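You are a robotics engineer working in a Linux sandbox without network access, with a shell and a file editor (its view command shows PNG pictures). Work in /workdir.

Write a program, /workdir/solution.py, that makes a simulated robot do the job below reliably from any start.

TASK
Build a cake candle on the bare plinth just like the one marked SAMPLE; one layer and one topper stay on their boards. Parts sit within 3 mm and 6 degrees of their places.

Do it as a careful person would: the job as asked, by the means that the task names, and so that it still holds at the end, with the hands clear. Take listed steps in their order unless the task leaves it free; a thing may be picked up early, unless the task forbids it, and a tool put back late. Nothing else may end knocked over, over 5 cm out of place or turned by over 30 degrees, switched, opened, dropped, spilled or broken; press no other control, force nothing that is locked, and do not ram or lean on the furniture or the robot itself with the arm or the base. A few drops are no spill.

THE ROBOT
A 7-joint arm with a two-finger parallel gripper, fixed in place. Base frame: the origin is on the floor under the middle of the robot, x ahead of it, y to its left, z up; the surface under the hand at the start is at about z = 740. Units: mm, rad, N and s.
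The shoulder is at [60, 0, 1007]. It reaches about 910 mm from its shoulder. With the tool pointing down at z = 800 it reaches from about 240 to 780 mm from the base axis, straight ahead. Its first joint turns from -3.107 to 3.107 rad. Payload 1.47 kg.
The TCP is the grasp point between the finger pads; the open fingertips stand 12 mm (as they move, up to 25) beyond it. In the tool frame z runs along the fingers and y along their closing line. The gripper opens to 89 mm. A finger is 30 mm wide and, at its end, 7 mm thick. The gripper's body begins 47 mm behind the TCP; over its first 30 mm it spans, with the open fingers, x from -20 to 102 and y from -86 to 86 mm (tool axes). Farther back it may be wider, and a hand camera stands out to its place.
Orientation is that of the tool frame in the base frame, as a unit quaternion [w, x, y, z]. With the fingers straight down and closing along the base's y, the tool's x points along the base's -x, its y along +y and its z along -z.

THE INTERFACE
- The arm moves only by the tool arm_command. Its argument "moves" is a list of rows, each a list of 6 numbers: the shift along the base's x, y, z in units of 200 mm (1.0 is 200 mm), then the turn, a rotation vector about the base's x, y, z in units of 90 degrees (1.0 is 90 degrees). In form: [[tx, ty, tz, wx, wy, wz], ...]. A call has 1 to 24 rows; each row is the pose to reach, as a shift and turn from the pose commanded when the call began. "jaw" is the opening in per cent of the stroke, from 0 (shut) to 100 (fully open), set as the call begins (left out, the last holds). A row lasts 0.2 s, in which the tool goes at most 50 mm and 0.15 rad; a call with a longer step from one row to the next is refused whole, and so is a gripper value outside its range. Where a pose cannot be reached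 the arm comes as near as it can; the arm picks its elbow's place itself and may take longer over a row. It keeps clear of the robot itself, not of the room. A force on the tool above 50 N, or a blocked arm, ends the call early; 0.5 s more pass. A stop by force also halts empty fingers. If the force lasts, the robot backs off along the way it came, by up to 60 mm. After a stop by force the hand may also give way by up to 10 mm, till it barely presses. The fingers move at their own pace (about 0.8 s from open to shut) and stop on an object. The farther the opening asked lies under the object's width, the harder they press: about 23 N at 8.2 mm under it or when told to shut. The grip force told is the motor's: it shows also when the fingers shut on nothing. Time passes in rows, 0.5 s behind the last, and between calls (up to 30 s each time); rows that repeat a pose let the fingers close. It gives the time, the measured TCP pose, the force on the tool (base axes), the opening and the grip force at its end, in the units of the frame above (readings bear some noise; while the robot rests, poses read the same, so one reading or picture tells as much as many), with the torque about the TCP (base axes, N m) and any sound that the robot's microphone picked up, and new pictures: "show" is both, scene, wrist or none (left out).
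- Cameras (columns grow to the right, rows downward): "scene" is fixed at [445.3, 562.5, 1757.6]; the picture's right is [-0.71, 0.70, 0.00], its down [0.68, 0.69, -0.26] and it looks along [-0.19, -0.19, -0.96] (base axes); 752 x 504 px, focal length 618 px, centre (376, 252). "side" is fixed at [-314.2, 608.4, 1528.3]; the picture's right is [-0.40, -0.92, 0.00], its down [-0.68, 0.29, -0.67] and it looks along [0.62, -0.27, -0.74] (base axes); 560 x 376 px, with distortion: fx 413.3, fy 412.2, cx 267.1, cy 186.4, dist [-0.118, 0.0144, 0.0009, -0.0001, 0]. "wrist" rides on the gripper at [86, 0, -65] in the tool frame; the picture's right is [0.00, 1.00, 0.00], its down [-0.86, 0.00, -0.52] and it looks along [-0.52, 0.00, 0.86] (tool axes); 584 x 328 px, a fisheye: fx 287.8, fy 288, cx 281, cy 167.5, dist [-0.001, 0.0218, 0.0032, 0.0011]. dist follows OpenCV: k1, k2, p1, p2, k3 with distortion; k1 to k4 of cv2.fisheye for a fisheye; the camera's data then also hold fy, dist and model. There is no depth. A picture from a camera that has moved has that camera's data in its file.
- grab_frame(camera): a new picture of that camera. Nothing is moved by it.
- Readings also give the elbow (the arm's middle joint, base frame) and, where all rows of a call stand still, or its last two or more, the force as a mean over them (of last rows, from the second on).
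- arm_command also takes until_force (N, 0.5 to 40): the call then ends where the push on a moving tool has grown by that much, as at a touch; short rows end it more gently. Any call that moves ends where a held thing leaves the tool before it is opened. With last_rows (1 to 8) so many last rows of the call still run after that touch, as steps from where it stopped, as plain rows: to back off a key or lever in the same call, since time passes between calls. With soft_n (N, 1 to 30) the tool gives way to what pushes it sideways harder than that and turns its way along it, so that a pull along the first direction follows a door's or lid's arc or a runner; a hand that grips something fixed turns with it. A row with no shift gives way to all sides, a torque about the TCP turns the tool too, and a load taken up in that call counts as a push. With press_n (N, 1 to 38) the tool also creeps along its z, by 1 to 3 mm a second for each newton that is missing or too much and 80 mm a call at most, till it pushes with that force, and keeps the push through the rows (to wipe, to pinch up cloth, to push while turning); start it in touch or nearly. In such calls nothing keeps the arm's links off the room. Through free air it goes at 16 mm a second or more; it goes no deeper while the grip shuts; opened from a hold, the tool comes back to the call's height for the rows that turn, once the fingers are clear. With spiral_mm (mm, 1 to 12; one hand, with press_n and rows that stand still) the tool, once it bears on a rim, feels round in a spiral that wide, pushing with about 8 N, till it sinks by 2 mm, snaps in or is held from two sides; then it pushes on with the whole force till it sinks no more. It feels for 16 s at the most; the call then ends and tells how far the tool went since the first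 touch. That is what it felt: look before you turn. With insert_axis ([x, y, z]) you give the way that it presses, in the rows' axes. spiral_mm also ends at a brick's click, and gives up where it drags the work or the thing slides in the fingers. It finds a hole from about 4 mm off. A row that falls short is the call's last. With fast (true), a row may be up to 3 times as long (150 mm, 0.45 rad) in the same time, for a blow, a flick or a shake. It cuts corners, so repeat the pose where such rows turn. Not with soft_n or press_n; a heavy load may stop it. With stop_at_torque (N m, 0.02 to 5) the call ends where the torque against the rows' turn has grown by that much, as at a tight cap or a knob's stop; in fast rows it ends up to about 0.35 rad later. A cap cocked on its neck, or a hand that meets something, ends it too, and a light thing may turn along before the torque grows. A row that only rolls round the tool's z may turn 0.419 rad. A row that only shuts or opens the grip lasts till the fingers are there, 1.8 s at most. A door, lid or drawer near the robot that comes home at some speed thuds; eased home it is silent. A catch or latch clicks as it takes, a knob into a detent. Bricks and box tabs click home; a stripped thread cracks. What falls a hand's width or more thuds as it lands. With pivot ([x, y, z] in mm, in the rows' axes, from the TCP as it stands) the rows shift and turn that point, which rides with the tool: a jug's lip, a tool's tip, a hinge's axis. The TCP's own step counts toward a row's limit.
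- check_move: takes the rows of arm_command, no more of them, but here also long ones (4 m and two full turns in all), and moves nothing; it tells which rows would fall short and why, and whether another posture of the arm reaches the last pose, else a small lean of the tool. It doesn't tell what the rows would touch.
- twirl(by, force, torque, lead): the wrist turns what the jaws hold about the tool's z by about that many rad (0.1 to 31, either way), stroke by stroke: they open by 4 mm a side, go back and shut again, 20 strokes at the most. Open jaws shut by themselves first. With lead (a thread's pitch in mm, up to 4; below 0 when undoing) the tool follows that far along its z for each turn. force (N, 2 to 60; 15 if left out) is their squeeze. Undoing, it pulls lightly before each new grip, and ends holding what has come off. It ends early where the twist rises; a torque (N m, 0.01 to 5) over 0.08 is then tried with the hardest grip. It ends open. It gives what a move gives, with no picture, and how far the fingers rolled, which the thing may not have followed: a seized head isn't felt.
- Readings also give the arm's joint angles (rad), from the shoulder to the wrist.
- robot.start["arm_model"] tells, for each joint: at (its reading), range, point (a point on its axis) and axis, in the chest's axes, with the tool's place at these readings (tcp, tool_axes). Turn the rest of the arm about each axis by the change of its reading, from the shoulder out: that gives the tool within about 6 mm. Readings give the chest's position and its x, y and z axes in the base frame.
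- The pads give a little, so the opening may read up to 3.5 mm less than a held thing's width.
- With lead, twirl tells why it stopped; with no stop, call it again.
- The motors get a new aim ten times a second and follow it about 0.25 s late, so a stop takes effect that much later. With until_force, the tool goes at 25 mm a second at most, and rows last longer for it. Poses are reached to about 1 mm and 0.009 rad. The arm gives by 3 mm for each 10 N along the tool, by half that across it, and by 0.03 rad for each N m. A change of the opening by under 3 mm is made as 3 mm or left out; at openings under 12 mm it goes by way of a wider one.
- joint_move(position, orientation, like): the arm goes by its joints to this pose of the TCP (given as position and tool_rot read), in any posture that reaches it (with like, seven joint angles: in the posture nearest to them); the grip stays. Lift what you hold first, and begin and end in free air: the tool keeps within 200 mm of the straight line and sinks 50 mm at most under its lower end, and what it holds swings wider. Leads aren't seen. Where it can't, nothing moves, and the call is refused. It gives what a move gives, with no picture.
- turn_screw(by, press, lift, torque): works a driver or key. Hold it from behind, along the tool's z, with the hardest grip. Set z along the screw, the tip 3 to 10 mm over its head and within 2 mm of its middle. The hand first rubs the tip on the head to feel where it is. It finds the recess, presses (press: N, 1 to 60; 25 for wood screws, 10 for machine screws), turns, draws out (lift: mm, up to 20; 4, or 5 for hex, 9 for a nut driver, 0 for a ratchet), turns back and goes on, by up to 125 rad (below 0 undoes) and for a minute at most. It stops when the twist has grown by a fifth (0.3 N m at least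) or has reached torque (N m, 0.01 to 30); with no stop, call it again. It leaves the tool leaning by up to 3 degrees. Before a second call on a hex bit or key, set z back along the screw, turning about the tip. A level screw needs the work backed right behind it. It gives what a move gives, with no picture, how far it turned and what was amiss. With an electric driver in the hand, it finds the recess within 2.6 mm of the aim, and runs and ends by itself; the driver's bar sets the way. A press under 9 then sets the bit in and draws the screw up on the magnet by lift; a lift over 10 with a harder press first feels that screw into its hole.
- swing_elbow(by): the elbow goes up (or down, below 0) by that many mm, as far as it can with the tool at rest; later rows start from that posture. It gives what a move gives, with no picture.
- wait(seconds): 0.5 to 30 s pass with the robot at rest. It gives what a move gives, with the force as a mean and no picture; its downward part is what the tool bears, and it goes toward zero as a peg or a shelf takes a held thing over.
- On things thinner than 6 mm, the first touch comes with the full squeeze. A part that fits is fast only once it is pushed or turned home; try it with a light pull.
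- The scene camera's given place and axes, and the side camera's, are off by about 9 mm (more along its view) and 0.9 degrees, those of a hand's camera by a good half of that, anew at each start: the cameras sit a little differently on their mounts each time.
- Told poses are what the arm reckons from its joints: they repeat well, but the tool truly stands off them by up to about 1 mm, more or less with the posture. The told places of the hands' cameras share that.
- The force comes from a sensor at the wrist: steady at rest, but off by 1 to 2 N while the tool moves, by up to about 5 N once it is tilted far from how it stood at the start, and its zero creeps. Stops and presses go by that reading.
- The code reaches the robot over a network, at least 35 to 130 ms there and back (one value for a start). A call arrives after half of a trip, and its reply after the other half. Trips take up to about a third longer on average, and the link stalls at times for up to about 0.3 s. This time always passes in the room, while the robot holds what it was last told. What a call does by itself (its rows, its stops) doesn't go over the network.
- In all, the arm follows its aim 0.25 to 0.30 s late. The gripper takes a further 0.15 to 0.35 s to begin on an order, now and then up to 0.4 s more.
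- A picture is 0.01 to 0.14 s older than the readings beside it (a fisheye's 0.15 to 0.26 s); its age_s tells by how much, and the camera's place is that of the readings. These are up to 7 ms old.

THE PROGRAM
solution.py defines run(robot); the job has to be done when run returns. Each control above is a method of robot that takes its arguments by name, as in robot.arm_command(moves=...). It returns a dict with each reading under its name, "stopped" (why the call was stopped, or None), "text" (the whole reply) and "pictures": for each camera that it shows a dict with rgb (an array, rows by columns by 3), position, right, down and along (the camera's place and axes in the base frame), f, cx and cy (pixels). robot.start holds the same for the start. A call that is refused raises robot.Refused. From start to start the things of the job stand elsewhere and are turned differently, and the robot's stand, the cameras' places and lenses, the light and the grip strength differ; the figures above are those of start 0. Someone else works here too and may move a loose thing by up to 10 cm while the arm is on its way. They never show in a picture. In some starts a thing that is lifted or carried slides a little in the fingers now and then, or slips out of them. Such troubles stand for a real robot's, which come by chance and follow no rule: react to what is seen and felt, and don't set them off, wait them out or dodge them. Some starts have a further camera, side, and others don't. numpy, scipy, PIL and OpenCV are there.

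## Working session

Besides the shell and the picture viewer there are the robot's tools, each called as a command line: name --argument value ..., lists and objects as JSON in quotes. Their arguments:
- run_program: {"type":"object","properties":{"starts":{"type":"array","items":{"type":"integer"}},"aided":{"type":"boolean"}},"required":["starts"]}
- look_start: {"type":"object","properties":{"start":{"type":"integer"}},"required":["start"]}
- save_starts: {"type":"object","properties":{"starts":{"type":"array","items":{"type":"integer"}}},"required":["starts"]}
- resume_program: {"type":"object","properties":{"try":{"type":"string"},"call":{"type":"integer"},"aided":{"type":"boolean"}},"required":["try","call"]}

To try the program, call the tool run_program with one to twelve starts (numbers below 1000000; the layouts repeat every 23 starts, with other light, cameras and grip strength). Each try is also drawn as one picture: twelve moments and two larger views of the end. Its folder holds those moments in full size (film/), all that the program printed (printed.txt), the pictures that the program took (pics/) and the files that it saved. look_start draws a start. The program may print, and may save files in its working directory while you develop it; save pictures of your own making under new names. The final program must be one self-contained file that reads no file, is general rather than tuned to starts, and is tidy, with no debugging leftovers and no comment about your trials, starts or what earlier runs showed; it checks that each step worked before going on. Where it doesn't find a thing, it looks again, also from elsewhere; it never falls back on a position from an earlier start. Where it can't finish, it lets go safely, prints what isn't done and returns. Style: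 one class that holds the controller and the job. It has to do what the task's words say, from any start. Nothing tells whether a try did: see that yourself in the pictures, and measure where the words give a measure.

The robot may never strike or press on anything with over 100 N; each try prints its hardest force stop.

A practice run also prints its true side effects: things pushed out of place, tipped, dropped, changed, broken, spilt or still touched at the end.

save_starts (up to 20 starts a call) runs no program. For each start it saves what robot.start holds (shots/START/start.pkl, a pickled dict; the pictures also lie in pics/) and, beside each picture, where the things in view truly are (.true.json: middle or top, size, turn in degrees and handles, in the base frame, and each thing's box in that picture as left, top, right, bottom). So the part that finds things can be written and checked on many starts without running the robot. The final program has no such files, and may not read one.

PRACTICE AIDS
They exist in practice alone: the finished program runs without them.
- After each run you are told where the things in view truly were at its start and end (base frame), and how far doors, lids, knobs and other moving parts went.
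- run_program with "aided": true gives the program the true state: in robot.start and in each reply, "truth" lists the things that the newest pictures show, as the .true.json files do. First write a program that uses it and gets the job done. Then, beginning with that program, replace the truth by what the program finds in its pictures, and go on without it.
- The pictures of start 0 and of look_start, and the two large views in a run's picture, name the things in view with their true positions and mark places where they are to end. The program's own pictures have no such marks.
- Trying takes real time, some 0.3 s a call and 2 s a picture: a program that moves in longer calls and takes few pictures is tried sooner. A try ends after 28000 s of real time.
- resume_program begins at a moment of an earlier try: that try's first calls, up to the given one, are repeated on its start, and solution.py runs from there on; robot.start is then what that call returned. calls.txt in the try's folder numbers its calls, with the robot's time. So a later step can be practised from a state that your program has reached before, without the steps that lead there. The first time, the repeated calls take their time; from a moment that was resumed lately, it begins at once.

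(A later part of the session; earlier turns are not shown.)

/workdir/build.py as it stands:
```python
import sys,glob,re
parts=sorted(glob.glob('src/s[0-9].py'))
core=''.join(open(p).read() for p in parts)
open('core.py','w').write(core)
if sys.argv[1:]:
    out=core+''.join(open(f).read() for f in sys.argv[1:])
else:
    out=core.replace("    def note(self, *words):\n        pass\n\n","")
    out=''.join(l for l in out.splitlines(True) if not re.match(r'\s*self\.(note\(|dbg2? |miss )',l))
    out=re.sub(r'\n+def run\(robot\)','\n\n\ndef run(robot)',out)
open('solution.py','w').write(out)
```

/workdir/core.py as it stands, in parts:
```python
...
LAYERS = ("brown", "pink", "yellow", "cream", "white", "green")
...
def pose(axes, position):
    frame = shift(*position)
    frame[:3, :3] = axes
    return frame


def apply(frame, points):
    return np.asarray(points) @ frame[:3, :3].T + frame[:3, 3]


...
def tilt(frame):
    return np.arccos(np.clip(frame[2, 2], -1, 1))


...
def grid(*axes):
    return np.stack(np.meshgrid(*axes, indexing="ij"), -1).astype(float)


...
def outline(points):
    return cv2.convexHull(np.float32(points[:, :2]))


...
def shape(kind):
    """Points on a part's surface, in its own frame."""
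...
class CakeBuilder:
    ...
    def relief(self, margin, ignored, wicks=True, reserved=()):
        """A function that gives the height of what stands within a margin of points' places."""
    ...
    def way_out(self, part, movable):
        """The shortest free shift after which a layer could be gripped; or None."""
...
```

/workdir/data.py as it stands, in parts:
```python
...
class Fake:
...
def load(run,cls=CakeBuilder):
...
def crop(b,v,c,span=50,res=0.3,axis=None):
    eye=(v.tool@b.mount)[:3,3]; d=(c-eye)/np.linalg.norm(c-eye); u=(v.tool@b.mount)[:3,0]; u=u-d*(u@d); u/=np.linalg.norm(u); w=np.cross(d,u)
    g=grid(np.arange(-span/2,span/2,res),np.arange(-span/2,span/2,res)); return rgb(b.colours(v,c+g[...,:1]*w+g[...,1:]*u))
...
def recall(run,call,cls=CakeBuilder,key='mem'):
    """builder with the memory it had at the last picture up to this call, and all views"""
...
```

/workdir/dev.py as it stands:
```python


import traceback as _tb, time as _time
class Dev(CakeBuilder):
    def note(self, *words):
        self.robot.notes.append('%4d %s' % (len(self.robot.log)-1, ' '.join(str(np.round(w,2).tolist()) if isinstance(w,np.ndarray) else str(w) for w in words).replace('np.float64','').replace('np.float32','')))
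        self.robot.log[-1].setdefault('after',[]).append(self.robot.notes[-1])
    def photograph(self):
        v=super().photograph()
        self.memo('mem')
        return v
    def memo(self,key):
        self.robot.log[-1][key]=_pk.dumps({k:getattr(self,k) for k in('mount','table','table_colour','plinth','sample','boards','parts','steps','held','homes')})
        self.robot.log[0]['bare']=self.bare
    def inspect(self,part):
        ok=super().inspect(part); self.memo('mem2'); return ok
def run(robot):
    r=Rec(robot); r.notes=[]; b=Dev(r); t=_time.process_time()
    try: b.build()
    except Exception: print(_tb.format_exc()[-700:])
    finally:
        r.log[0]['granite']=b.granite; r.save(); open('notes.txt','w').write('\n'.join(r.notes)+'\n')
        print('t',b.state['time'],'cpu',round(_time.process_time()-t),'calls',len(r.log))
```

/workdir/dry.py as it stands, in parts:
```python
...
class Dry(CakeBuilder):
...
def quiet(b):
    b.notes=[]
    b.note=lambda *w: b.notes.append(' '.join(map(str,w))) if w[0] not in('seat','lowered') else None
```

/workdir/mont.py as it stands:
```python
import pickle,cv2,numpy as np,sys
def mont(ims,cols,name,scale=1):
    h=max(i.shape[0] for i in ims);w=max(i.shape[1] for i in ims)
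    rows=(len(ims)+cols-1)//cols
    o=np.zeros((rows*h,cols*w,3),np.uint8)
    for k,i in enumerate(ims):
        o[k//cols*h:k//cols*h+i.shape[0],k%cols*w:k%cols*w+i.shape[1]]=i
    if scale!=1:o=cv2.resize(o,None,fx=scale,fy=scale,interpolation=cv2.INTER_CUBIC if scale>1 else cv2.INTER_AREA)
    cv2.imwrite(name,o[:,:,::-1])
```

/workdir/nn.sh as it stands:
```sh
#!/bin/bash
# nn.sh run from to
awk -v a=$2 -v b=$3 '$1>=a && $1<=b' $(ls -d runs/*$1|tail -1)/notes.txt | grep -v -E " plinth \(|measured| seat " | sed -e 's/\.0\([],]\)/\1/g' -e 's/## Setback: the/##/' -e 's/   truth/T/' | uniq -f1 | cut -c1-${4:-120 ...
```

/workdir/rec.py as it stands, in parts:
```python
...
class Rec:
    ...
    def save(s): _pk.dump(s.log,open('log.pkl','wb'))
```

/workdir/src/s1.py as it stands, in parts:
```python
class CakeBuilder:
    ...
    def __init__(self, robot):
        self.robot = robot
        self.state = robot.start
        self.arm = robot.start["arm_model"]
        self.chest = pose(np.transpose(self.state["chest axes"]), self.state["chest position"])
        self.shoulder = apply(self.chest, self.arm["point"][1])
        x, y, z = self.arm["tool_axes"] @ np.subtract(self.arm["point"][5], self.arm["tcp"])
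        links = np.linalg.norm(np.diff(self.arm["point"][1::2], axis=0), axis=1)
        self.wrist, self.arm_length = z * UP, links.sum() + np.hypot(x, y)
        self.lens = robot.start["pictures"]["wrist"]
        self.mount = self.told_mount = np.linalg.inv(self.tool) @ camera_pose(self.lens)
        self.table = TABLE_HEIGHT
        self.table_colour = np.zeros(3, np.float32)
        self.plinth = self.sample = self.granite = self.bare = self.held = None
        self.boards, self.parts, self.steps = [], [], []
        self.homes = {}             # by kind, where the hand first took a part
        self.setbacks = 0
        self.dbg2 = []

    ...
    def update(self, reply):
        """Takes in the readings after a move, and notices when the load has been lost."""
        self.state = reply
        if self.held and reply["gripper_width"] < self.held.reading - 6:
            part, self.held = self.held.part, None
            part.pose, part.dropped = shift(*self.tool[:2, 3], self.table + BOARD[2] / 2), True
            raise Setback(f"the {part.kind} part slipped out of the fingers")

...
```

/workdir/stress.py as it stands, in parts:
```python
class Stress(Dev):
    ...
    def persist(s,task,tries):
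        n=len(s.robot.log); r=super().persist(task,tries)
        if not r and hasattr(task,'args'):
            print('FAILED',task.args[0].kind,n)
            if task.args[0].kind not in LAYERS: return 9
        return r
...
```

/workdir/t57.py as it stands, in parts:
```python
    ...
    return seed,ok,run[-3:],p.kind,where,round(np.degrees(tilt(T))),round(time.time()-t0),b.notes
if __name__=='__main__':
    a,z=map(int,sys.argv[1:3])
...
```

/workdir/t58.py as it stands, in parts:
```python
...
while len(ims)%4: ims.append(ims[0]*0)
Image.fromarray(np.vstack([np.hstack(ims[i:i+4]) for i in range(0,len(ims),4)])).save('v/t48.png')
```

```bash
cd /workdir && ./nn.sh 030_start405 0 99 | cut -c1-150; python3 - <<'EOF'
import pickle,numpy as np
L=pickle.load(open('runs/030_start405/log.pkl','rb'))
for i,e in enumerate(L):
    r=e['reply']
    if 44<i<72 and 'joint angles' in r and e['call']!='grab_frame': print(i,e['call'],np.round(r['joint angles'],2).tolist(),np.round(r['position']).tolist(),r['stopped'])
EOF
```

```text
  42 pick swirl [-0, 9, 27.1] 0.0 rough
  46 close swirl 0.58 [-0, -0.5, 0]
  49 aside swirl [593, 14, 767] 0.0
  63 pick swirl [0, 0, 26.4] 0.0 
  66 close swirl 0.76 [0.7, -0.1, 0]
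  74 lowered swirl 0.1 0.0
45 arm_command [0.51, 0.3, 0.26, 2.16, -0.11, 0.7, -3.03] [413.0, 335.0, 812.0] None
47 arm_command [0.52, 0.4, 0.24, 2.18, -0.16, 0.59, -2.99] [413.0, 335.0, 767.0] None
48 arm_command [0.52, 0.4, 0.24, 2.18, -0.16, 0.59, -2.99] [413.0, 335.0, 767.0] None
49 arm_command [0.49, 0.29, 0.28, 2.17, -0.12, 0.69, -3.03] [413.0, 335.0, 812.0] None
50 arm_command [0.47, 0.17, 0.3, 2.11, -0.07, 0.87, -3.06] [412.0, 335.0, 880.0] None
51 arm_command [0.46, 0.22, 0.0, 2.03, 0.0, 0.89, -0.89] [512.0, 227.0, 880.0] None
52 arm_command [0.54, 0.29, -0.4, 1.96, 0.15, 0.92, 1.23] [576.0, 90.0, 881.0] None
53 arm_command [0.57, 0.36, -0.6, 1.91, 0.25, 0.95, 2.27] [593.0, 14.0, 880.0] None
54 arm_command [0.51, 0.53, -0.52, 1.97, 0.38, 0.74, 2.19] [593.0, 14.0, 786.0] None
55 arm_command [0.52, 0.58, -0.52, 1.96, 0.43, 0.71, 2.15] [595.0, 13.0, 767.0] None
56 arm_command [0.52, 0.58, -0.52, 1.96, 0.43, 0.71, 2.15] [594.0, 13.0, 766.0] None
57 arm_command [0.6, 0.37, -0.63, 1.91, 0.26, 0.94, 2.26] [594.0, 14.0, 877.0] None
58 arm_command [0.62, 0.3, -0.66, 1.84, 0.2, 1.08, 2.3] [594.0, 14.0, 933.0] None
59 joint_move [0.22, 0.1, -0.15, 2.09, 0.02, 0.71, -0.02] [598.0, 44.0, 941.0] None
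60 arm_command [0.22, 0.18, -0.14, 2.15, 0.05, 0.57, -0.04] [598.0, 43.0, 886.0] None
62 arm_command [0.26, -0.14, -0.23, 2.59, -1.16, 0.36, 1.58] [507.0, 4.0, 882.0] None
64 arm_command [0.13, 0.33, -0.1, 1.88, 0.04, 0.94, 0.08] [601.0, 20.0, 878.0] None
65 arm_command [0.12, 0.44, -0.09, 1.94, 0.05, 0.77, 0.06] [600.0, 19.0, 812.0] None
67 arm_command [0.11, 0.52, -0.08, 1.95, 0.06, 0.67, 0.06] [601.0, 20.0, 767.0] None
68 arm_command [0.11, 0.52, -0.08, 1.95, 0.06, 0.66, 0.06] [601.0, 20.0, 767.0] None
69 arm_command [0.12, 0.44, -0.09, 1.93, 0.05, 0.78, 0.06] [601.0, 20.0, 812.0] None
70 arm_command [0.12, 0.33, -0.09, 1.87, 0.04, 0.94, 0.07] [601.0, 20.0, 879.0] None
71 arm_command [0.6, -0.01, 0.16, 2.32, 0.01, 0.83, 1.6] [372.0, 299.0, 879.0] None
```

```bash
cd /workdir && cat e3.py; cat nn.sh; ls runs | tail -40 | tr '\n' ' '; grep -l "slipped" runs/0{13,14,15,16,17,18,19,20,21,22,24}_*/printed.txt 2>/dev/null | xargs grep -h slipped | sort | uniq -c
```

```text
class Collect(Stress):
    def watch_plinth(s,goal):
        super().watch_plinth(goal); n=sum(st.done for st in s.steps); h=s.held
        if not hasattr(s,'first'): s.first=s.rng.choice([0,1,2,2,3,3,4,4]); s.did=[]
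        if n<s.first or s.did.count(n)>=3: return
        s.did.append(n)
        over=s.raised(goal); way=(s.tool-over)[:3,3]; way/=np.linalg.norm(way); d=s.rng.uniform(5,55)
        s.move(shift(*d*way+over[:3,0]*s.rng.normal()*3)@over,settle=0); s.held=None
        s.command([shift(*max(d-30,0)*way)@over,over,over],jaw=75.)
        c=apply(over@np.linalg.inv(h.grasp),[0,0,0])+d*way; c[2]=s.table+40; s.robot.tag=f'ring:{h.part.kind}:{len(s.robot.log)}'
        for a in np.arange(6)*np.pi/3:
            s.look(c+110*direction(heading(s.plinth)+a)+185*UP,apply(shift(*c)@turn(z=heading(s.plinth)),slab(LAYER*(1,1.5,1))))
        s.robot.tag=''
        t=[t for t in s.robot.log[-1]['reply']['truth'] if t['name']==h.part.kind+' wax layer']
        if t: t=t[0]; s.note('RING',h.part.kind,'d',round(d),apply(np.linalg.inv(s.plinth),t['centre']).round(),'tilt',t.get('tilt',0),'yaw',round((t['yaw']-np.degrees(heading(s.plinth))+90)%180-90))
        h.part.pose,h.part.dropped=shift(*c[:2],s.table+6)@turn(z=heading(s.plinth)),True
        raise Setback('slipped')
    def take_stock(s,wanted=None):
        if s.steps: raise KeyboardInterrupt
        super().take_stock(wanted)
    def build(s):
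        try:
            if s.persist(s.prepare,3):
                for step in s.steps[:5]:
                    if not s.persist(functools.partial(s.work_on,step),9): break
        except KeyboardInterrupt: pass
    def persist(s,task,tries):
        for _ in range(tries):
            try:
                s.let_go()
                if task(): return True
            except Setback as e: print('Setback',e)
Stress=Collect
#!/bin/bash
# nn.sh run from to
awk -v a=$2 -v b=$3 '$1>=a && $1<=b' $(ls -d runs/*$1|tail -1)/notes.txt | grep -v -E " plinth \(|measured| seat " | sed -e 's/\.0\([],]\)/\1/g' -e 's/## Setback: the/##/' -e 's/   truth/T/' | uniq -f1 | cut -c1-${4:-120}
022_start251 022_start252 023_start234 023_start242 024_start300 024_start301 024_start302 024_start303 024_start304 024_start305 024_start306 024_start307 024_start308 024_start309 024_start310 024_start311 025_start304 026_start312 026_start313 026_start314 026_start315 026_start316 026_start317 027_start313 028_start317 028_start318 028_start319 028_start320 028_start321 028_start322 028_start323 028_start324 029_start400 029_start401 029_start402 029_start403 029_start404 029_start405 030_start405 999_start405       1 Setback: the brown part slipped out of the fingers.
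      3 Setback: the cream part slipped out of the fingers.
      1 Setback: the heart part slipped out of the fingers.
      1 Setback: the macaron part slipped out of the fingers.
      1 Setback: the pink part slipped out of the fingers.
      1 Setback: the swirl part slipped out of the fingers.
      4 Setback: the white part slipped out of the fingers.
      3 Setback: the yellow part slipped out of the fingers.
```

```bash
cd /workdir && cat > t59.py <<'EOF'
from data import *
import os
for p in sorted(glob.glob('runs/0*/printed.txt')):
    run=p.split('/')[1]
    if int(run[:3]) not in (13,14,15,16,17,18,19,20,21,22,24) or 'slipped' not in open(p).read() or not os.path.exists(f'runs/{run}/log.pkl'): continue
    L=pickle.load(open(f'runs/{run}/log.pkl','rb')); w=None; mem=None
    for i,e in enumerate(L):
        r=e['reply']
        if 'mem' in e: mem=pickle.loads(e['mem'])
        if 'gripper_width' not in r: continue
        if w is not None and e['call']=='arm_command' and 'jaw' not in e.get('args',e.get('kw',{})) and r['gripper_width']<w-6 and mem and mem['plinth'] is not None:
            P=np.linalg.inv(mem['plinth']); nxt=[a for x in L[i:i+40] for a in x.get('after',[]) if 'measured' in a or 'pick' in a or 'drag' in a or 'aside' in a]
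            last=[a for x in L[:i] for a in x.get('after',[]) if ' pick ' in a][-1:]
            print(run,i,last and (i-int(last[0].split()[0]),last[0].split()[2]),apply(P,prev).round(),apply(P,r['position']).round(),str(r['stopped'])[:40])
        w=r['gripper_width']; prev=r['position']
EOF
python3 t59.py 2>&1 | cut -c1-170; cat rec.py
```

```text
013_start170 141 (10, 'white') [  1. 115. 122.] [  1.  -0. 122.] stopped in row 6: the held thing left th
013_start178 86 (7, 'brown') [-275.  -77.   66.] [-275.  -77.  121.] stopped in row 2: the held thing left th
013_start178 87 (8, 'brown') [-275.  -77.  121.] [ -6. -80. 122.] None
013_start178 167 (6, 'yellow') [215.  22.  21.] [214.  23.  64.] stopped in row 3: the held thing left th
013_start178 168 (7, 'yellow') [214.  23.  64.] [215.  23. 121.] None
021_start211 170 (6, 'white') [-79. 217.  20.] [-78. 219.  66.] stopped in row 3: the held thing left th
021_start211 171 (7, 'white') [-78. 219.  66.] [-82. 216. 122.] None
021_start211 194 (7, 'white') [-86. 232.  65.] [-85. 231.  75.] stopped in row 1: the held thing left th
021_start211 195 (8, 'white') [-85. 231.  75.] [-89. 229. 122.] None
021_start211 206 (7, 'white') [-88. 238.  65.] [-95. 231. 123.] stopped in row 2: the held thing left th
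021_start211 207 (8, 'white') [-95. 231. 123.] [-19. 113. 122.] None
021_start211 307 (7, 'macaron') [-117. -310.   70.] [-117. -310.  135.] stopped in row 2: the held thing left th
021_start211 380 (7, 'swirl') [-125. -259.   68.] [-126. -259.  123.] stopped in row 2: the held thing left th
022_start230 162 (8, 'heart') [-202. -133.  134.] [-110. -127.  145.] stopped in row 7: the held thing left th
022_start234 206 (8, 'yellow') [-236.  285.  122.] [-31.  98. 122.] stopped in row 16: the held thing left t
022_start234 238 (7, 'cream') [-208.  -47.   53.] [-207.  -47.   63.] stopped in row 1: the held thing left th
022_start234 239 (8, 'cream') [-207.  -47.   63.] [-207.  -47.  122.] None
022_start242 114 (6, 'cream') [-274.  -80.   20.] [-273.  -80.   65.] stopped in row 3: the held thing left th
022_start242 115 (7, 'cream') [-273.  -80.   65.] [-272.  -75.  121.] None
022_start242 197 (6, 'cream') [-294.   -5.   21.] [-294.   -5.   65.] stopped in row 3: the held thing left th
022_start242 198 (7, 'cream') [-294.   -5.   65.] [-294.   -5.  122.] None
024_start305 94 (7, 'yellow') [ 15. 204.  64.] [ 15. 204. 122.] stopped in row 2: the held thing left th
024_start311 137 (6, 'pink') [-160.  145.    8.] [-160.  145.   54.] stopped in row 3: the held thing left th
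024_start311 138 (7, 'pink') [-160.  145.   54.] [-159.  145.  122.] None


import pickle as _pk
class Rec:
    """dev: records every call"""
    def __init__(s, robot):
        s.r=robot; s.start=robot.start; s.Refused=robot.Refused; s.tag=''; s.log=[dict(call='start',args={},tag='',reply=robot.start)]
    def __getattr__(s, name):
        f=getattr(s.r,name)
        def g(**k):
            try: r=f(**k)
            except s.Refused as e:
                s.log.append(dict(call=name,args=k,tag=s.tag,refused=str(e),reply={})); raise
            s.log.append(dict(call=name,args=k,tag=s.tag,reply=r)); return r
        return g
    def save(s): _pk.dump(s.log,open('log.pkl','wb'))
```

```bash
cd /workdir && cat > cfg_lay2.py <<'EOF'

STRESS_KINDS=LAYERS
def STRESS_WHEN(s,h):
    d0=np.linalg.norm((h.taken-s.plinth)[:2,3]); d=s.rng.uniform(5,min(d0,190))
    return lambda p: np.linalg.norm((p-s.plinth)[:2,3])<d
EOF
cat > e7.py <<'EOF'

class LayersOnly(Stress):
    def study_sample(s):
        super().study_sample(); s.all=s.steps
    def assemble(s):
        for step in s.steps[:5]:
            if not s.persist(functools.partial(s.work_on,step),8): return
Stress=LayersOnly
EOF
sed -i 's/r=super().persist(task,tries)/r=Dev.persist(s,task,tries)/' stress.py
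python3 build.py rec.py dev.py cfg_lay2.py stress.py e7.py
```

```text
(no output)
```

run_program --starts '[406,407,408,409,410,411,412,413]' --aided true

```text
start 406: the program ran to its end; ended at 503 s after 284 calls; force stops 0; side effects: none; picture: runs/031_start406/film.png
truly, at the start (base frame, mm): cake plinth middle [394.0, 488.0, 791.0], turned -134.0 degrees; brown wax layer middle [596.0, 363.0, 758.0], turned -47.0 degrees; pink wax layer middle [480.0, 253.0, 758.0], turned -47.0 degrees; yellow wax layer middle [195.0, 608.0, 758.0], turned -41.0 degrees; cream wax layer middle [538.0, 308.0, 758.0], turned -47.0 degrees; white wax layer middle [247.0, 669.0, 758.0], turned -41.0 degrees; cream swirl middle [152.0, 558.0, 761.0], turned -41.0 degrees; cream swirl middle [432.0, 207.0, 761.0], turned -47.0 degrees; wax macaron middle [468.0, 169.0, 756.0], turned -47.0 degrees; wax heart middle [396.0, 245.0, 759.0], turned -47.0 degrees; wax strawberry middle [113.0, 592.0, 759.0], turned -41.0 degrees; macaron layer board middle [513.0, 284.0, 751.0], turned -47.0 degrees
truly, at the end (base frame, mm): cake plinth middle [394.0, 488.0, 791.0], turned -134.0 degrees; brown wax layer middle [394.0, 488.0, 762.0], turned -134.0 degrees; pink wax layer middle [394.0, 489.0, 774.0], turned 46.0 degrees; yellow wax layer middle [393.0, 488.0, 786.0], turned -134.0 degrees; cream wax layer middle [435.0, 451.0, 756.0], turned 46.0 degrees; white wax layer middle [247.0, 669.0, 758.0], turned -41.0 degrees; cream swirl middle [152.0, 558.0, 761.0], turned -41.0 degrees; cream swirl middle [432.0, 207.0, 761.0], turned -47.0 degrees; wax macaron middle [468.0, 169.0, 756.0], turned -47.0 degrees; wax heart middle [396.0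, 245.0, 759.0], turned -47.0 degrees; wax strawberry middle [113.0, 592.0, 759.0], turned -41.0 degrees; wax blueberry middle [192.0, 524.0, 756.0], turned -41.0 degrees; macaron layer board middle [513.0, 284.0, 751.0], turned -47.0 degrees; strawberry layer board middle [225.0, 643.0, 751.0], turned -41.0 degrees; green wax layer middle [300.0, 729.0, 758.0], turned -41.0 degrees; sample cake candle middle [593.0, 599.0, 791.0], turned -27.0 degrees
FAILED cream 166
Not done: these parts are not in place: cream, white, heart, strawberry, macaron, swirl, swirl.
t 502.5 cpu 84 calls 285

start 407: the program ran to its end; ended at 297 s after 161 calls; force stops 0; side effects: none; picture: runs/031_start407/film.png
truly, at the start (base frame, mm): cake plinth middle [380.0, 497.0, 791.0], turned -78.0 degrees; brown wax layer middle [587.0, 377.0, 758.0], turned -23.0 degrees; pink wax layer middle [524.0, 230.0, 758.0], turned -23.0 degrees; yellow wax layer middle [139.0, 595.0, 758.0], turned -40.0 degrees; cream wax layer middle [556.0, 303.0, 758.0], turned -23.0 degrees; white wax layer middle [190.0, 656.0, 758.0], turned -40.0 degrees; cream swirl middle [96.0, 545.0, 761.0], turned -40.0 degrees; cream swirl middle [498.0, 169.0, 761.0], turned -23.0 degrees; wax macaron middle [546.0, 149.0, 756.0], turned -23.0 degrees; wax heart middle [451.0, 189.0, 759.0], turned -23.0 degrees; wax strawberry middle [56.0, 579.0, 759.0], turned -40.0 degrees; macaron layer board middle [542.0, 272.0, 751.0], turned -23.0 degrees
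truly, at the end (base frame, mm): cake plinth middle [380.0, 497.0, 791.0], turned -78.0 degrees; brown wax layer middle [454.0, 519.0, 746.0], turned -69.0 degrees; pink wax layer middle [524.0, 230.0, 758.0], turned -23.0 degrees; yellow wax layer middle [139.0, 595.0, 758.0], turned -40.0 degrees; cream wax layer middle [556.0, 303.0, 758.0], turned -23.0 degrees; white wax layer middle [190.0, 656.0, 758.0], turned -40.0 degrees; cream swirl middle [96.0, 545.0, 761.0], turned -40.0 degrees; cream swirl middle [498.0, 169.0, 761.0], turned -23.0 degrees; wax macaron middle [546.0, 149.0, 756.0], turned -23.0 degrees; wax heart middle [451.0, 189.0, 759.0], turned -23.0 degrees; wax strawberry middle [56.0, 579.0, 759.0], turned -40.0 degrees; sample cake candle middle [492.0, 625.0, 791.0], turned -56.0 degrees; wax blueberry middle [135.0, 511.0, 756.0], turned -40.0 degrees; strawberry layer board middle [168.0, 630.0, 751.0], turned -40.0 degrees; macaron layer board middle [542.0, 272.0, 751.0], turned -23.0 degrees; green wax layer middle [242.0, 717.0, 758.0], turned -40.0 degrees
FAILED brown 43
Not done: these parts are not in place: brown, pink, yellow, cream, white, heart, strawberry, macaron, swirl, swirl.
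t 296.6 cpu 76 calls 162

start 408: the program ran to its end; ended at 424 s after 252 calls; force stops 0; side effects: none; picture: runs/031_start408/film.png
truly, at the start (base frame, mm): cake plinth middle [418.0, 517.0, 791.0], turned -47.0 degrees; brown wax layer middle [723.0, 425.0, 758.0], turned -46.0 degrees; pink wax layer middle [607.0, 315.0, 758.0], turned -46.0 degrees; yellow wax layer middle [256.0, 660.0, 758.0], turned -46.0 degrees; cream wax layer middle [665.0, 370.0, 758.0], turned -46.0 degrees; white wax layer middle [314.0, 716.0, 758.0], turned -46.0 degrees; cream swirl middle [209.0, 615.0, 761.0], turned -46.0 degrees; cream swirl middle [560.0, 269.0, 761.0], turned -46.0 degrees; wax macaron middle [595.0, 231.0, 756.0], turned -46.0 degrees; wax heart middle [501.0, 241.0, 756.0], turned -54.0 degrees; wax strawberry middle [173.0, 653.0, 759.0], turned -46.0 degrees
truly, at the end (base frame, mm): cake plinth middle [418.0, 517.0, 791.0], turned -47.0 degrees; brown wax layer middle [419.0, 517.0, 762.0], turned -47.0 degrees; pink wax layer middle [418.0, 518.0, 774.0], turned -48.0 degrees; yellow wax layer middle [418.0, 516.0, 786.0], turned -47.0 degrees; cream wax layer middle [418.0, 518.0, 798.0], turned -48.0 degrees; white wax layer middle [418.0, 517.0, 810.0], turned -47.0 degrees; cream swirl middle [209.0, 615.0, 761.0], turned -46.0 degrees; cream swirl middle [560.0, 269.0, 761.0], turned -46.0 degrees; wax macaron middle [595.0, 231.0, 756.0], turned -46.0 degrees; wax heart middle [501.0, 241.0, 756.0], turned -54.0 degrees; wax strawberry middle [173.0, 653.0, 759.0], turned -46.0 degrees; wax blueberry middle [244.0, 577.0, 756.0], turned -46.0 degrees; strawberry layer board middle [290.0, 692.0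, 751.0], turned -46.0 degrees; sample cake candle middle [572.0, 632.0, 791.0], turned -35.0 degrees; green wax layer middle [372.0, 771.0, 758.0], turned -46.0 degrees; macaron layer board middle [640.0, 346.0, 751.0], turned -46.0 degrees
Not done: these parts are not in place: heart, strawberry, macaron, swirl, swirl.
t 424.1 cpu 40 calls 253

start 409: the program ran to its end; ended at 294 s after 160 calls; force stops 0; side effects: none; picture: runs/031_start409/film.png
truly, at the start (base frame, mm): cake plinth middle [397.0, 471.0, 791.0], turned -119.0 degrees; brown wax layer middle [538.0, 370.0, 758.0], turned -24.0 degrees; pink wax layer middle [472.0, 224.0, 758.0], turned -24.0 degrees; yellow wax layer middle [177.0, 604.0, 758.0], turned -62.0 degrees; cream wax layer middle [505.0, 297.0, 758.0], turned -24.0 degrees; white wax layer middle [248.0, 642.0, 758.0], turned -62.0 degrees; cream swirl middle [119.0, 573.0, 761.0], turned -62.0 degrees; cream swirl middle [445.0, 164.0, 761.0], turned -24.0 degrees; wax macaron middle [493.0, 143.0, 756.0], turned -24.0 degrees; wax heart middle [398.0, 186.0, 759.0], turned -24.0 degrees; wax strawberry middle [95.0, 618.0, 759.0], turned -62.0 degrees; wax blueberry middle [144.0, 527.0, 756.0], turned -62.0 degrees; strawberry layer board middle [218.0, 626.0, 751.0], turned -62.0 degrees
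truly, at the end (base frame, mm): cake plinth middle [397.0, 471.0, 791.0], turned -119.0 degrees; brown wax layer middle [459.0, 436.0, 753.0], turned 65.0 degrees; pink wax layer middle [472.0, 224.0, 758.0], turned -24.0 degrees; yellow wax layer middle [177.0, 604.0, 758.0], turned -62.0 degrees; cream wax layer middle [505.0, 297.0, 758.0], turned -24.0 degrees; white wax layer middle [248.0, 642.0, 758.0], turned -62.0 degrees; cream swirl middle [119.0, 573.0, 761.0], turned -62.0 degrees; cream swirl middle [445.0, 164.0, 761.0], turned -24.0 degrees; wax macaron middle [493.0, 143.0, 756.0], turned -24.0 degrees; wax heart middle [398.0, 186.0, 759.0], turned -24.0 degrees; wax strawberry middle [95.0, 618.0, 759.0], turned -62.0 degrees; macaron layer board middle [491.0, 266.0, 751.0], turned -24.0 degrees; wax blueberry middle [144.0, 527.0, 756.0], turned -62.0 degrees; strawberry layer board middle [218.0, 626.0, 751.0], turned -62.0 degrees; green wax layer middle [318.0, 680.0, 758.0], turned -62.0 degrees; sample cake candle middle [554.0, 599.0, 791.0], turned -61.0 degrees
FAILED brown 42
Not done: these parts are not in place: brown, pink, yellow, cream, white, heart, strawberry, macaron, swirl, swirl.
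t 293.9 cpu 74 calls 161

start 410: the program ran to its end; ended at 1140 s after 595 calls; force stops 0; side effects: none; picture: runs/031_start410/film.png
truly, at the start (base frame, mm): cake plinth middle [335.0, 493.0, 791.0], turned -40.0 degrees; brown wax layer middle [611.0, 313.0, 758.0], turned -64.0 degrees; pink wax layer middle [467.0, 243.0, 758.0], turned -64.0 degrees; yellow wax layer middle [91.0, 564.0, 758.0], turned -48.0 degrees; cream wax layer middle [539.0, 278.0, 758.0], turned -64.0 degrees; white wax layer middle [151.0, 618.0, 758.0], turned -48.0 degrees; cream swirl middle [42.0, 520.0, 761.0], turned -48.0 degrees; cream swirl middle [407.0, 214.0, 761.0], turned -64.0 degrees; wax macaron middle [430.0, 168.0, 756.0], turned -64.0 degrees; wax heart middle [385.0, 261.0, 759.0], turned -64.0 degrees; wax strawberry middle [7.0, 559.0, 759.0], turned -48.0 degrees; wax blueberry middle [77.0, 481.0, 756.0], turned -48.0 degrees; strawberry layer board middle [125.0, 595.0, 751.0], turned -48.0 degrees; green wax layer middle [210.0, 671.0, 758.0], turned -48.0 degrees; sample cake candle middle [475.0, 576.0, 791.0], turned -72.0 degrees; macaron layer board middle [508.0, 263.0, 751.0], turned -64.0 degrees
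truly, at the end (base frame, mm): cake plinth middle [335.0, 493.0, 791.0], turned -40.0 degrees; brown wax layer middle [335.0, 494.0, 762.0], turned -40.0 degrees; pink wax layer middle [306.0, 462.0, 761.0], turned -40.0 degrees; yellow wax layer middle [91.0, 564.0, 758.0], turned -48.0 degrees; cream wax layer middle [539.0, 278.0, 758.0], turned -64.0 degrees; white wax layer middle [151.0, 618.0, 758.0], turned -48.0 degrees; cream swirl middle [42.0, 520.0, 761.0], turned -48.0 degrees; cream swirl middle [407.0, 214.0, 761.0], turned -64.0 degrees; wax macaron middle [430.0, 168.0, 756.0], turned -64.0 degrees; wax heart middle [385.0, 261.0, 759.0], turned -64.0 degrees; wax strawberry middle [7.0, 559.0, 759.0], turned -48.0 degrees; sample cake candle middle [475.0, 576.0, 791.0], turned -72.0 degrees; green wax layer middle [210.0, 671.0, 758.0], turned -48.0 degrees; strawberry layer board middle [125.0, 595.0, 751.0], turned -48.0 degrees; wax blueberry middle [77.0, 481.0, 756.0], turned -48.0 degrees; macaron layer board middle [508.0, 263.0, 751.0], turned -64.0 degrees
FAILED pink 79
Not done: these parts are not in place: pink, yellow, cream, white, heart, strawberry, macaron, swirl, swirl.
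t 1140.4 cpu 372 calls 596

start 411: the program ran to its end; ended at 314 s after 172 calls; force stops 0; side effects: none; picture: runs/031_start411/film.png
truly, at the start (base frame, mm): cake plinth middle [425.0, 519.0, 791.0], turned 19.0 degrees; brown wax layer middle [610.0, 455.0, 758.0], turned -44.0 degrees; pink wax layer middle [499.0, 340.0, 758.0], turned -44.0 degrees; yellow wax layer middle [183.0, 680.0, 758.0], turned -33.0 degrees; cream wax layer middle [555.0, 398.0, 758.0], turned -44.0 degrees; white wax layer middle [227.0, 747.0, 758.0], turned -33.0 degrees; cream swirl middle [147.0, 624.0, 761.0], turned -33.0 degrees; cream swirl middle [454.0, 292.0, 761.0], turned -44.0 degrees; wax macaron middle [491.0, 256.0, 756.0], turned -44.0 degrees; wax heart middle [416.0, 328.0, 759.0], turned -44.0 degrees; wax strawberry middle [103.0, 653.0, 759.0], turned -33.0 degrees; macaron layer board middle [531.0, 373.0, 751.0], turned -44.0 degrees; wax blueberry middle [190.0, 596.0, 756.0], turned -33.0 degrees
truly, at the end (base frame, mm): cake plinth middle [425.0, 519.0, 791.0], turned 19.0 degrees; brown wax layer middle [449.0, 436.0, 753.0], turned 40.0 degrees; pink wax layer middle [641.0, 200.0, 746.0], turned 0.0 degrees; yellow wax layer middle [183.0, 680.0, 758.0], turned -33.0 degrees; cream wax layer middle [573.0, 416.0, 758.0], turned -90.0 degrees; white wax layer middle [227.0, 747.0, 758.0], turned -33.0 degrees; cream swirl middle [147.0, 624.0, 761.0], turned -33.0 degrees; cream swirl middle [454.0, 292.0, 761.0], turned -44.0 degrees; wax macaron middle [491.0, 256.0, 756.0], turned -44.0 degrees; wax heart middle [416.0, 328.0, 759.0], turned -44.0 degrees; wax strawberry middle [103.0, 653.0, 759.0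], turned -33.0 degrees; macaron layer board middle [531.0, 373.0, 751.0], turned -44.0 degrees; wax blueberry middle [190.0, 596.0, 756.0], turned -33.0 degrees; sample cake candle middle [537.0, 727.0, 791.0], turned -62.0 degrees; strawberry layer board middle [208.0, 718.0, 751.0], turned -33.0 degrees; green wax layer middle [271.0, 813.0, 758.0], turned -33.0 degrees
FAILED brown 44
Not done: these parts are not in place: brown, pink, yellow, cream, white, heart, strawberry, macaron, swirl, swirl.
t 313.9 cpu 67 calls 173

start 412: the program ran to its end; ended at 929 s after 499 calls; force stops 0; side effects: none; picture: runs/031_start412/film.png
truly, at the start (base frame, mm): cake plinth middle [425.0, 370.0, 791.0], turned 28.0 degrees; brown wax layer middle [693.0, 255.0, 758.0], turned -66.0 degrees; pink wax layer middle [546.0, 190.0, 758.0], turned -66.0 degrees; yellow wax layer middle [183.0, 498.0, 758.0], turned -50.0 degrees; cream wax layer middle [619.0, 222.0, 758.0], turned -66.0 degrees; white wax layer middle [244.0, 549.0, 758.0], turned -50.0 degrees; cream swirl middle [132.0, 456.0, 761.0], turned -50.0 degrees; cream swirl middle [486.0, 163.0, 761.0], turned -66.0 degrees; wax macaron middle [507.0, 116.0, 756.0], turned -66.0 degrees; wax heart middle [465.0, 211.0, 759.0], turned -66.0 degrees; wax strawberry middle [48.0, 525.0, 756.0], turned 131.0 degrees; macaron layer board middle [588.0, 209.0, 751.0], turned -66.0 degrees; brass candle cup middle [875.0, -62.0, 756.0], turned -45.0 degrees
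truly, at the end (base frame, mm): cake plinth middle [425.0, 371.0, 791.0], turned 28.0 degrees; brown wax layer middle [425.0, 371.0, 762.0], turned 28.0 degrees; pink wax layer middle [445.0, 332.0, 761.0], turned 28.0 degrees; yellow wax layer middle [183.0, 498.0, 758.0], turned -50.0 degrees; cream wax layer middle [619.0, 222.0, 758.0], turned -66.0 degrees; white wax layer middle [244.0, 549.0, 758.0], turned -50.0 degrees; cream swirl middle [132.0, 456.0, 761.0], turned -50.0 degrees; cream swirl middle [486.0, 163.0, 761.0], turned -66.0 degrees; wax macaron middle [507.0, 116.0, 756.0], turned -66.0 degrees; wax heart middle [465.0, 211.0, 759.0], turned -66.0 degrees; wax strawberry middle [48.0, 525.0, 756.0], turned 131.0 degrees; wax blueberry middle [165.0, 416.0, 756.0], turned -50.0 degrees; strawberry layer board middle [218.0, 527.0, 751.0], turned -50.0 degrees; green wax layer middle [306.0, 600.0, 758.0], turned -50.0 degrees; sample cake candle middle [537.0, 535.0, 791.0], turned -19.0 degrees; macaron layer board middle [588.0, 209.0, 751.0], turned -66.0 degrees
FAILED pink 209
Not done: these parts are not in place: pink, yellow, cream, white, heart, strawberry, macaron, swirl, swirl.
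t 929.1 cpu 259 calls 500

start 413: the program ran to its end; ended at 932 s after 507 calls; force stops 0; side effects: none; picture: runs/031_start413/film.png
truly, at the start (base frame, mm): cake plinth middle [292.0, 405.0, 791.0], turned -43.0 degrees; brown wax layer middle [585.0, 293.0, 758.0], turned -61.0 degrees; pink wax layer middle [445.0, 216.0, 758.0], turned -61.0 degrees; yellow wax layer middle [112.0, 510.0, 758.0], turned -43.0 degrees; cream wax layer middle [515.0, 254.0, 758.0], turned -61.0 degrees; white wax layer middle [167.0, 568.0, 758.0], turned -43.0 degrees; cream swirl middle [67.0, 462.0, 761.0], turned -43.0 degrees; cream swirl middle [387.0, 184.0, 761.0], turned -61.0 degrees; wax macaron middle [412.0, 139.0, 756.0], turned -61.0 degrees; wax heart middle [362.0, 230.0, 759.0], turned -61.0 degrees; wax strawberry middle [29.0, 497.0, 759.0], turned -43.0 degrees; sample cake candle middle [445.0, 580.0, 791.0], turned -51.0 degrees; macaron layer board middle [485.0, 238.0, 751.0], turned -61.0 degrees; wax blueberry middle [104.0, 426.0, 756.0], turned -43.0 degrees; green wax layer middle [222.0, 626.0, 758.0], turned -43.0 degrees; strawberry layer board middle [144.0, 543.0, 751.0], turned -43.0 degrees
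truly, at the end (base frame, mm): cake plinth middle [291.0, 405.0, 791.0], turned -42.0 degrees; brown wax layer middle [291.0, 405.0, 762.0], turned -43.0 degrees; pink wax layer middle [291.0, 405.0, 774.0], turned -43.0 degrees; yellow wax layer middle [291.0, 406.0, 786.0], turned -42.0 degrees; cream wax layer middle [291.0, 406.0, 798.0], turned -43.0 degrees; white wax layer middle [291.0, 406.0, 810.0], turned -43.0 degrees; cream swirl middle [67.0, 462.0, 761.0], turned -43.0 degrees; cream swirl middle [387.0, 184.0, 761.0], turned -61.0 degrees; wax macaron middle [412.0, 139.0, 756.0], turned -61.0 degrees; wax heart middle [362.0, 230.0, 759.0], turned -61.0 degrees; wax strawberry middle [29.0, 497.0, 759.0], turned -43.0 degrees; wax blueberry middle [104.0, 426.0, 756.0], turned -43.0 degrees; strawberry layer board middle [144.0, 543.0, 751.0], turned -43.0 degrees; macaron layer board middle [485.0, 238.0, 751.0], turned -61.0 degrees; green wax layer middle [222.0, 626.0, 758.0], turned -43.0 degrees; sample cake candle middle [445.0, 580.0, 791.0], turned -51.0 degrees
Not done: these parts are not in place: heart, strawberry, macaron, swirl, swirl.
t 931.8 cpu 198 calls 508
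```

```bash
cd /workdir; for r in 406 407 409 410 411 412 413; do echo "== $r"; grep -c FORCED runs/031_start$r/notes.txt; ./nn.sh 031_start$r 40 999 110 | grep -v "close\|thread" | tac | awk '{print} /FORCED/{exit}' | tac | head -9; done
```

```text
== 406
4
 179 FORCED DROP cream [394, 488, 878]
 180 ## cream part slipped out of the fingers.
 184 T cream [435, 451, 756] tilt 24 yaw 46.0 | found [0.6, -0.7, -0.9] tilt 28
 184 ## cream part cannot be gripped.
 214 T cream [435, 451, 756] tilt 24 yaw 46.0 | found [0.4, -0.6, -0.5] tilt 26
 214 ## cream part is out of reach.
 218 T cream [435, 451, 756] tilt 24 yaw 46.0 | found [0.1, -0.3, -0.9] tilt 26
 218 ## cream part is out of reach.
 248 T cream [435, 451, 756] tilt 24 yaw 46.0 | found [0.1, -0.4, -0.7] tilt 25
== 407
1
  56 FORCED DROP brown [412, 503, 878]
  57 ## brown part slipped out of the fingers.
  61 T brown [454, 519, 746] tilt 0 yaw -69.0 | found [-0.5, 0.3, -0.1] tilt 0
  61 ## brown part cannot be gripped.
  91 T brown [454, 519, 746] tilt 0 yaw -69.0 | found [-0.4, 0.1, -0.1] tilt 0
  91 ## brown part cannot be gripped.
  95 T brown [454, 519, 746] tilt 0 yaw -69.0 | found [-0.5, 0.3, -0.1] tilt 0
  95 ## brown part cannot be gripped.
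 123 T brown [454, 519, 746] tilt 0 yaw -69.0 | found [-0.5, 0.2, -0.1] tilt 0
== 409
1
  55 FORCED DROP brown [398, 469, 877]
  56 ## brown part slipped out of the fingers.
  60 T brown [459, 436, 753] tilt 18 yaw 65.0 | found [-0.4, -0.9, 0.3] tilt 18
  60 ## brown part cannot be gripped.
  90 T brown [459, 436, 753] tilt 18 yaw 65.0 | found [-0.3, -1.3, -0.9] tilt 20
  90 ## brown part cannot be gripped.
  94 T brown [459, 436, 753] tilt 18 yaw 65.0 | found [-0.3, -1.3, -0.1] tilt 19
  94 ## brown part cannot be gripped.
 124 T brown [459, 436, 753] tilt 18 yaw 65.0 | found [-0.2, -1.2, -0.2] tilt 20
== 410
2
  92 FORCED DROP pink [336, 494, 877]
  93 ## pink part slipped out of the fingers.
 103 T pink [306, 462, 761] tilt 40 yaw -40.0 | LOST [30.2, 31.4, -8.9] tilt 0
 163 T pink [306, 462, 761] tilt 40 yaw -40.0 | LOST [29.4, 31.2, 21.1] tilt 0
 163 ## pink part was not found.
 247 T pink [306, 462, 761] tilt 40 yaw -40.0 | LOST [29.7, 31, 21.1] tilt 0
 247 ## pink part was not found.
 307 T pink [306, 462, 761] tilt 40 yaw -40.0 | LOST [29.7, 30.9, 21.1] tilt 0
 307 ## pink part was not found.
== 411
1
  58 FORCED DROP brown [462, 409, 877]
  59 ## brown part slipped out of the fingers.
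  63 T brown [449, 436, 753] tilt 14 yaw 40.0 | found [-0.4, -0, -0.7] tilt 17
  67 T pink [499, 340, 758] tilt 0 yaw -44.0 | found [0.1, -0.7, -0.5] tilt 0
  67 pick pink [0, 0, 24.1] 0.0 
  73 aside pink [640, 200, 764] 0.0
  84 T brown [449, 436, 753] tilt 14 yaw 40.0 | found [-0.3, 0, -0.1] tilt 16
  88 T cream [555, 398, 758] tilt 0 yaw -44.0 | found [-0.5, -0.9, -0.5] tilt 0
  88 pick cream [-0, 0, 24.1] 0.0 
== 412
2
 222 FORCED DROP pink [425, 371, 877]
 223 ## pink part slipped out of the fingers.
 231 T pink [445, 332, 761] tilt 39 yaw 28.0 | LOST [-19.7, 38.7, -9.6] tilt 0
 287 T pink [445, 332, 761] tilt 39 yaw 28.0 | LOST [-19.9, 39, 20.4] tilt 0
 287 ## pink part was not found.
 369 T pink [445, 332, 761] tilt 39 yaw 28.0 | LOST [-20.1, 38.6, 20.4] tilt 0
 369 ## pink part was not found.
 429 T pink [445, 332, 761] tilt 39 yaw 28.0 | found [-0.3, -0.2, -2.3] tilt 40
 429 ## pink part is out of reach.
== 413
4
 466 FORCED DROP white [291, 406, 878]
 467 ## white part slipped out of the fingers.
 477 T white [330, 456, 755] tilt 18 yaw -39.0 | found [0, 0.7, -1.4] tilt 20
 477 drag white [35, 43, 0] 0.05  [-1, -1, 35]
 490 T white [361, 493, 746] tilt 0 yaw -42.0 | found [-0.3, -0.2, 0.4] tilt 0
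 490 pick white [-0, 0, 24.1] 0.0 
 507 T white [291, 406, 810] tilt 0 yaw -43.0 | found [-0, -0.1, 0.4] tilt 0
 507 ## Not done: these parts are not in place: heart, strawberry, macaron, swirl, swirl.
```

```bash
cd /workdir && cat > t60.py <<'EOF'
from data import *
from PIL import Image
import sys
ims=[]
for a in sys.argv[1:]:
    run=glob.glob('runs/*'+a)[-1]; f=sorted(glob.glob(run+'/film/*'))
    im=Image.open(run+'/film.png'); w,h=im.size; ims.append(np.array(im.crop((0,600,640,1000)).convert('RGB'))[::1,::1])
while len(ims)%2: ims.append(ims[0]*0)
Image.fromarray(np.vstack([np.hstack(ims[i:i+2]) for i in range(0,len(ims),2)])).save('v/t60.png')
print(f[-3:])
EOF
python3 t60.py 031_start406 031_start407 031_start409 031_start410 031_start411 031_start412
```

```text
['runs/031_start412/film/09_557s.png', 'runs/031_start412/film/10_802s.png', 'runs/031_start412/film/11_929s.png']
```

View /workdir/v/t60.png

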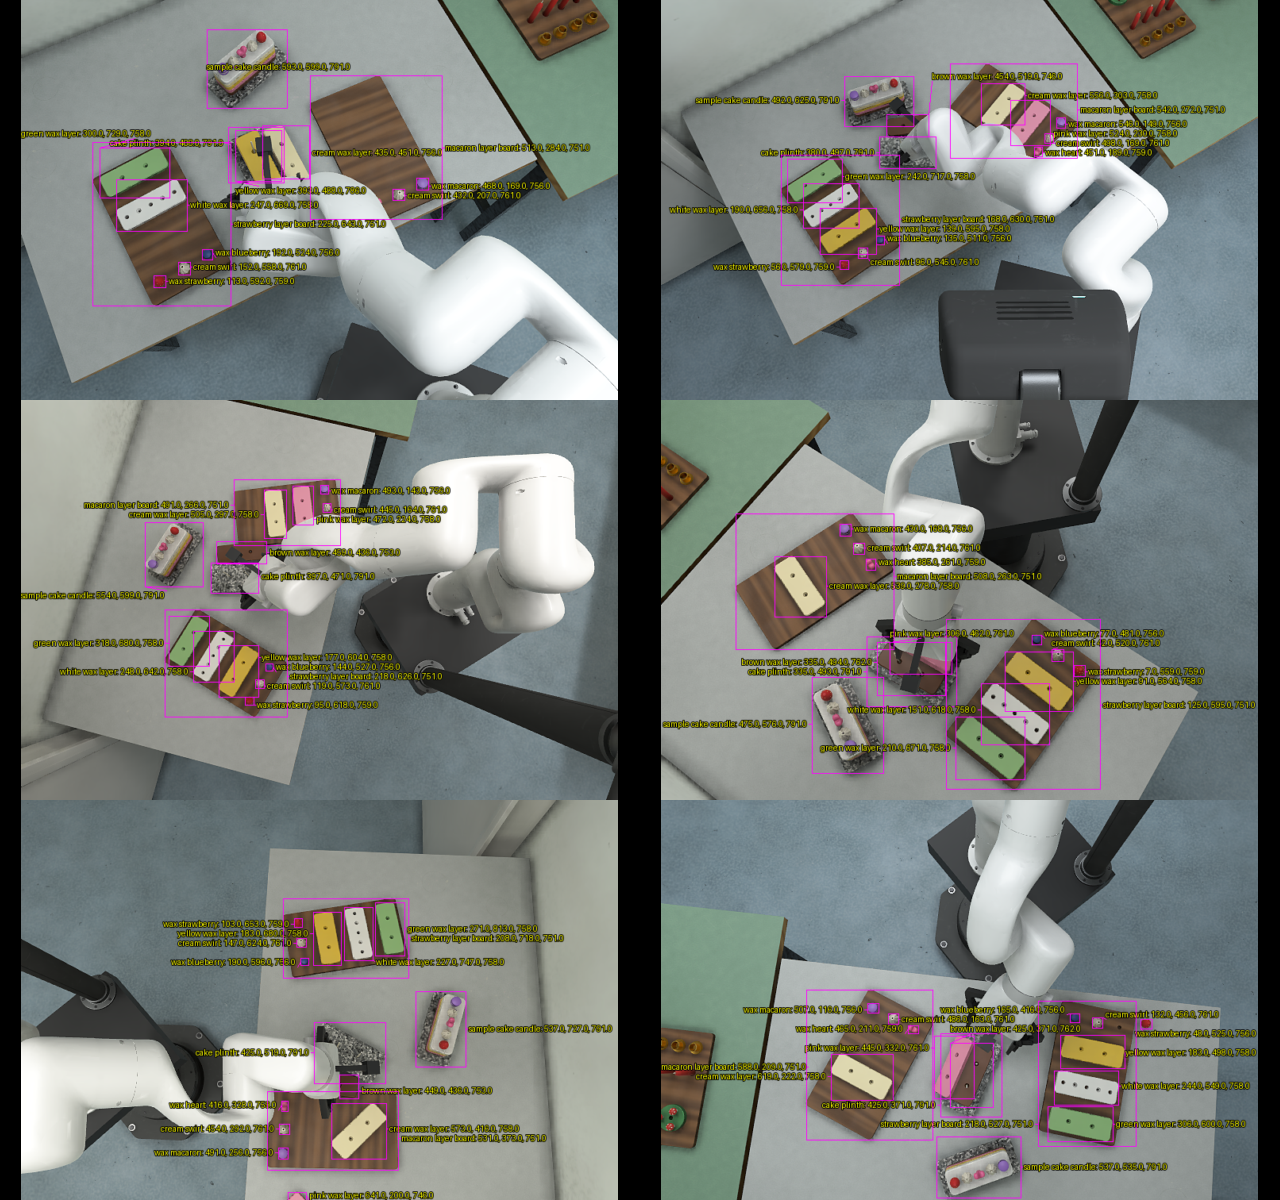

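```bash
cd /workdir && cat > t61.py <<'EOF'
from dry import *
from PIL import Image
import os
CASES=[('031_start406',214,'cream'),('031_start407',91,'brown'),('031_start409',90,'brown'),('031_start411',84,'brown'),('031_start412',429,'pink'),('031_start413',477,'white')]
def get(run,call,kind):
    f=f'cache/{run}_{call}.pkl'
    if not os.path.exists(f):
        b,V,L=recall(run,call,key='mem2'); i=max(i for i,e in enumerate(L[:call+1]) if 'mem2' in e)
        pickle.dump((L[0]['reply'],L[i]['mem2'],b.bare,{k:v for k,v in b.state.items() if k!='pictures'}),open(f,'wb'))
    start,mem,bare,state=pickle.load(open(f,'rb')); k=Fake(); k.start=start; b=Dry(k); b.__dict__.update(pickle.loads(mem)); b.bare=bare; b.state=state; quiet(b)
    return b,[q for q in b.parts if q.kind==kind][0]
def draw(b,p,txt='',S=200):
    R=b.relief(0,[p]); c=p.pose[:3,3]
    G=grid(np.arange(S,-S,-1)+c[0],np.arange(S,-S,-1)+c[1]); H=R(G)-b.table
    im=cv2.applyColorMap(np.uint8(np.clip(H*2.4,0,255)),cv2.COLORMAP_TURBO)[...,::-1].copy()
    im[(b.bare.query(G.reshape(-1,2))[0].reshape(2*S,2*S)>22)&(H<1)]=0
    O=outline(apply(p.pose,shape(p.kind)))[:,0]; cv2.polylines(im,[np.int32(S-(O-c[:2]))[:,::-1].copy()],True,(255,255,255),1)
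    cv2.putText(im,txt,(5,20),0,0.55,(255,255,255),1); return im
def sheet(ims,n=3,name='v/t48.png'):
    while len(ims)%n: ims.append(ims[0]*0)
    Image.fromarray(np.vstack([np.hstack(ims[i:i+n]) for i in range(0,len(ims),n)])).save(name)
if __name__=='__main__':
    ims=[]
    for c in CASES:
        b,p=get(*c); ims.append(draw(b,p,f'{c[0][-3:]} tilt {np.degrees(tilt(p.pose)):.0f} way {b.way_out(p,[]) is not None}'))
    sheet(ims)
EOF
python3 build.py >/dev/null; python3 t61.py
```

```text
(no output)
```

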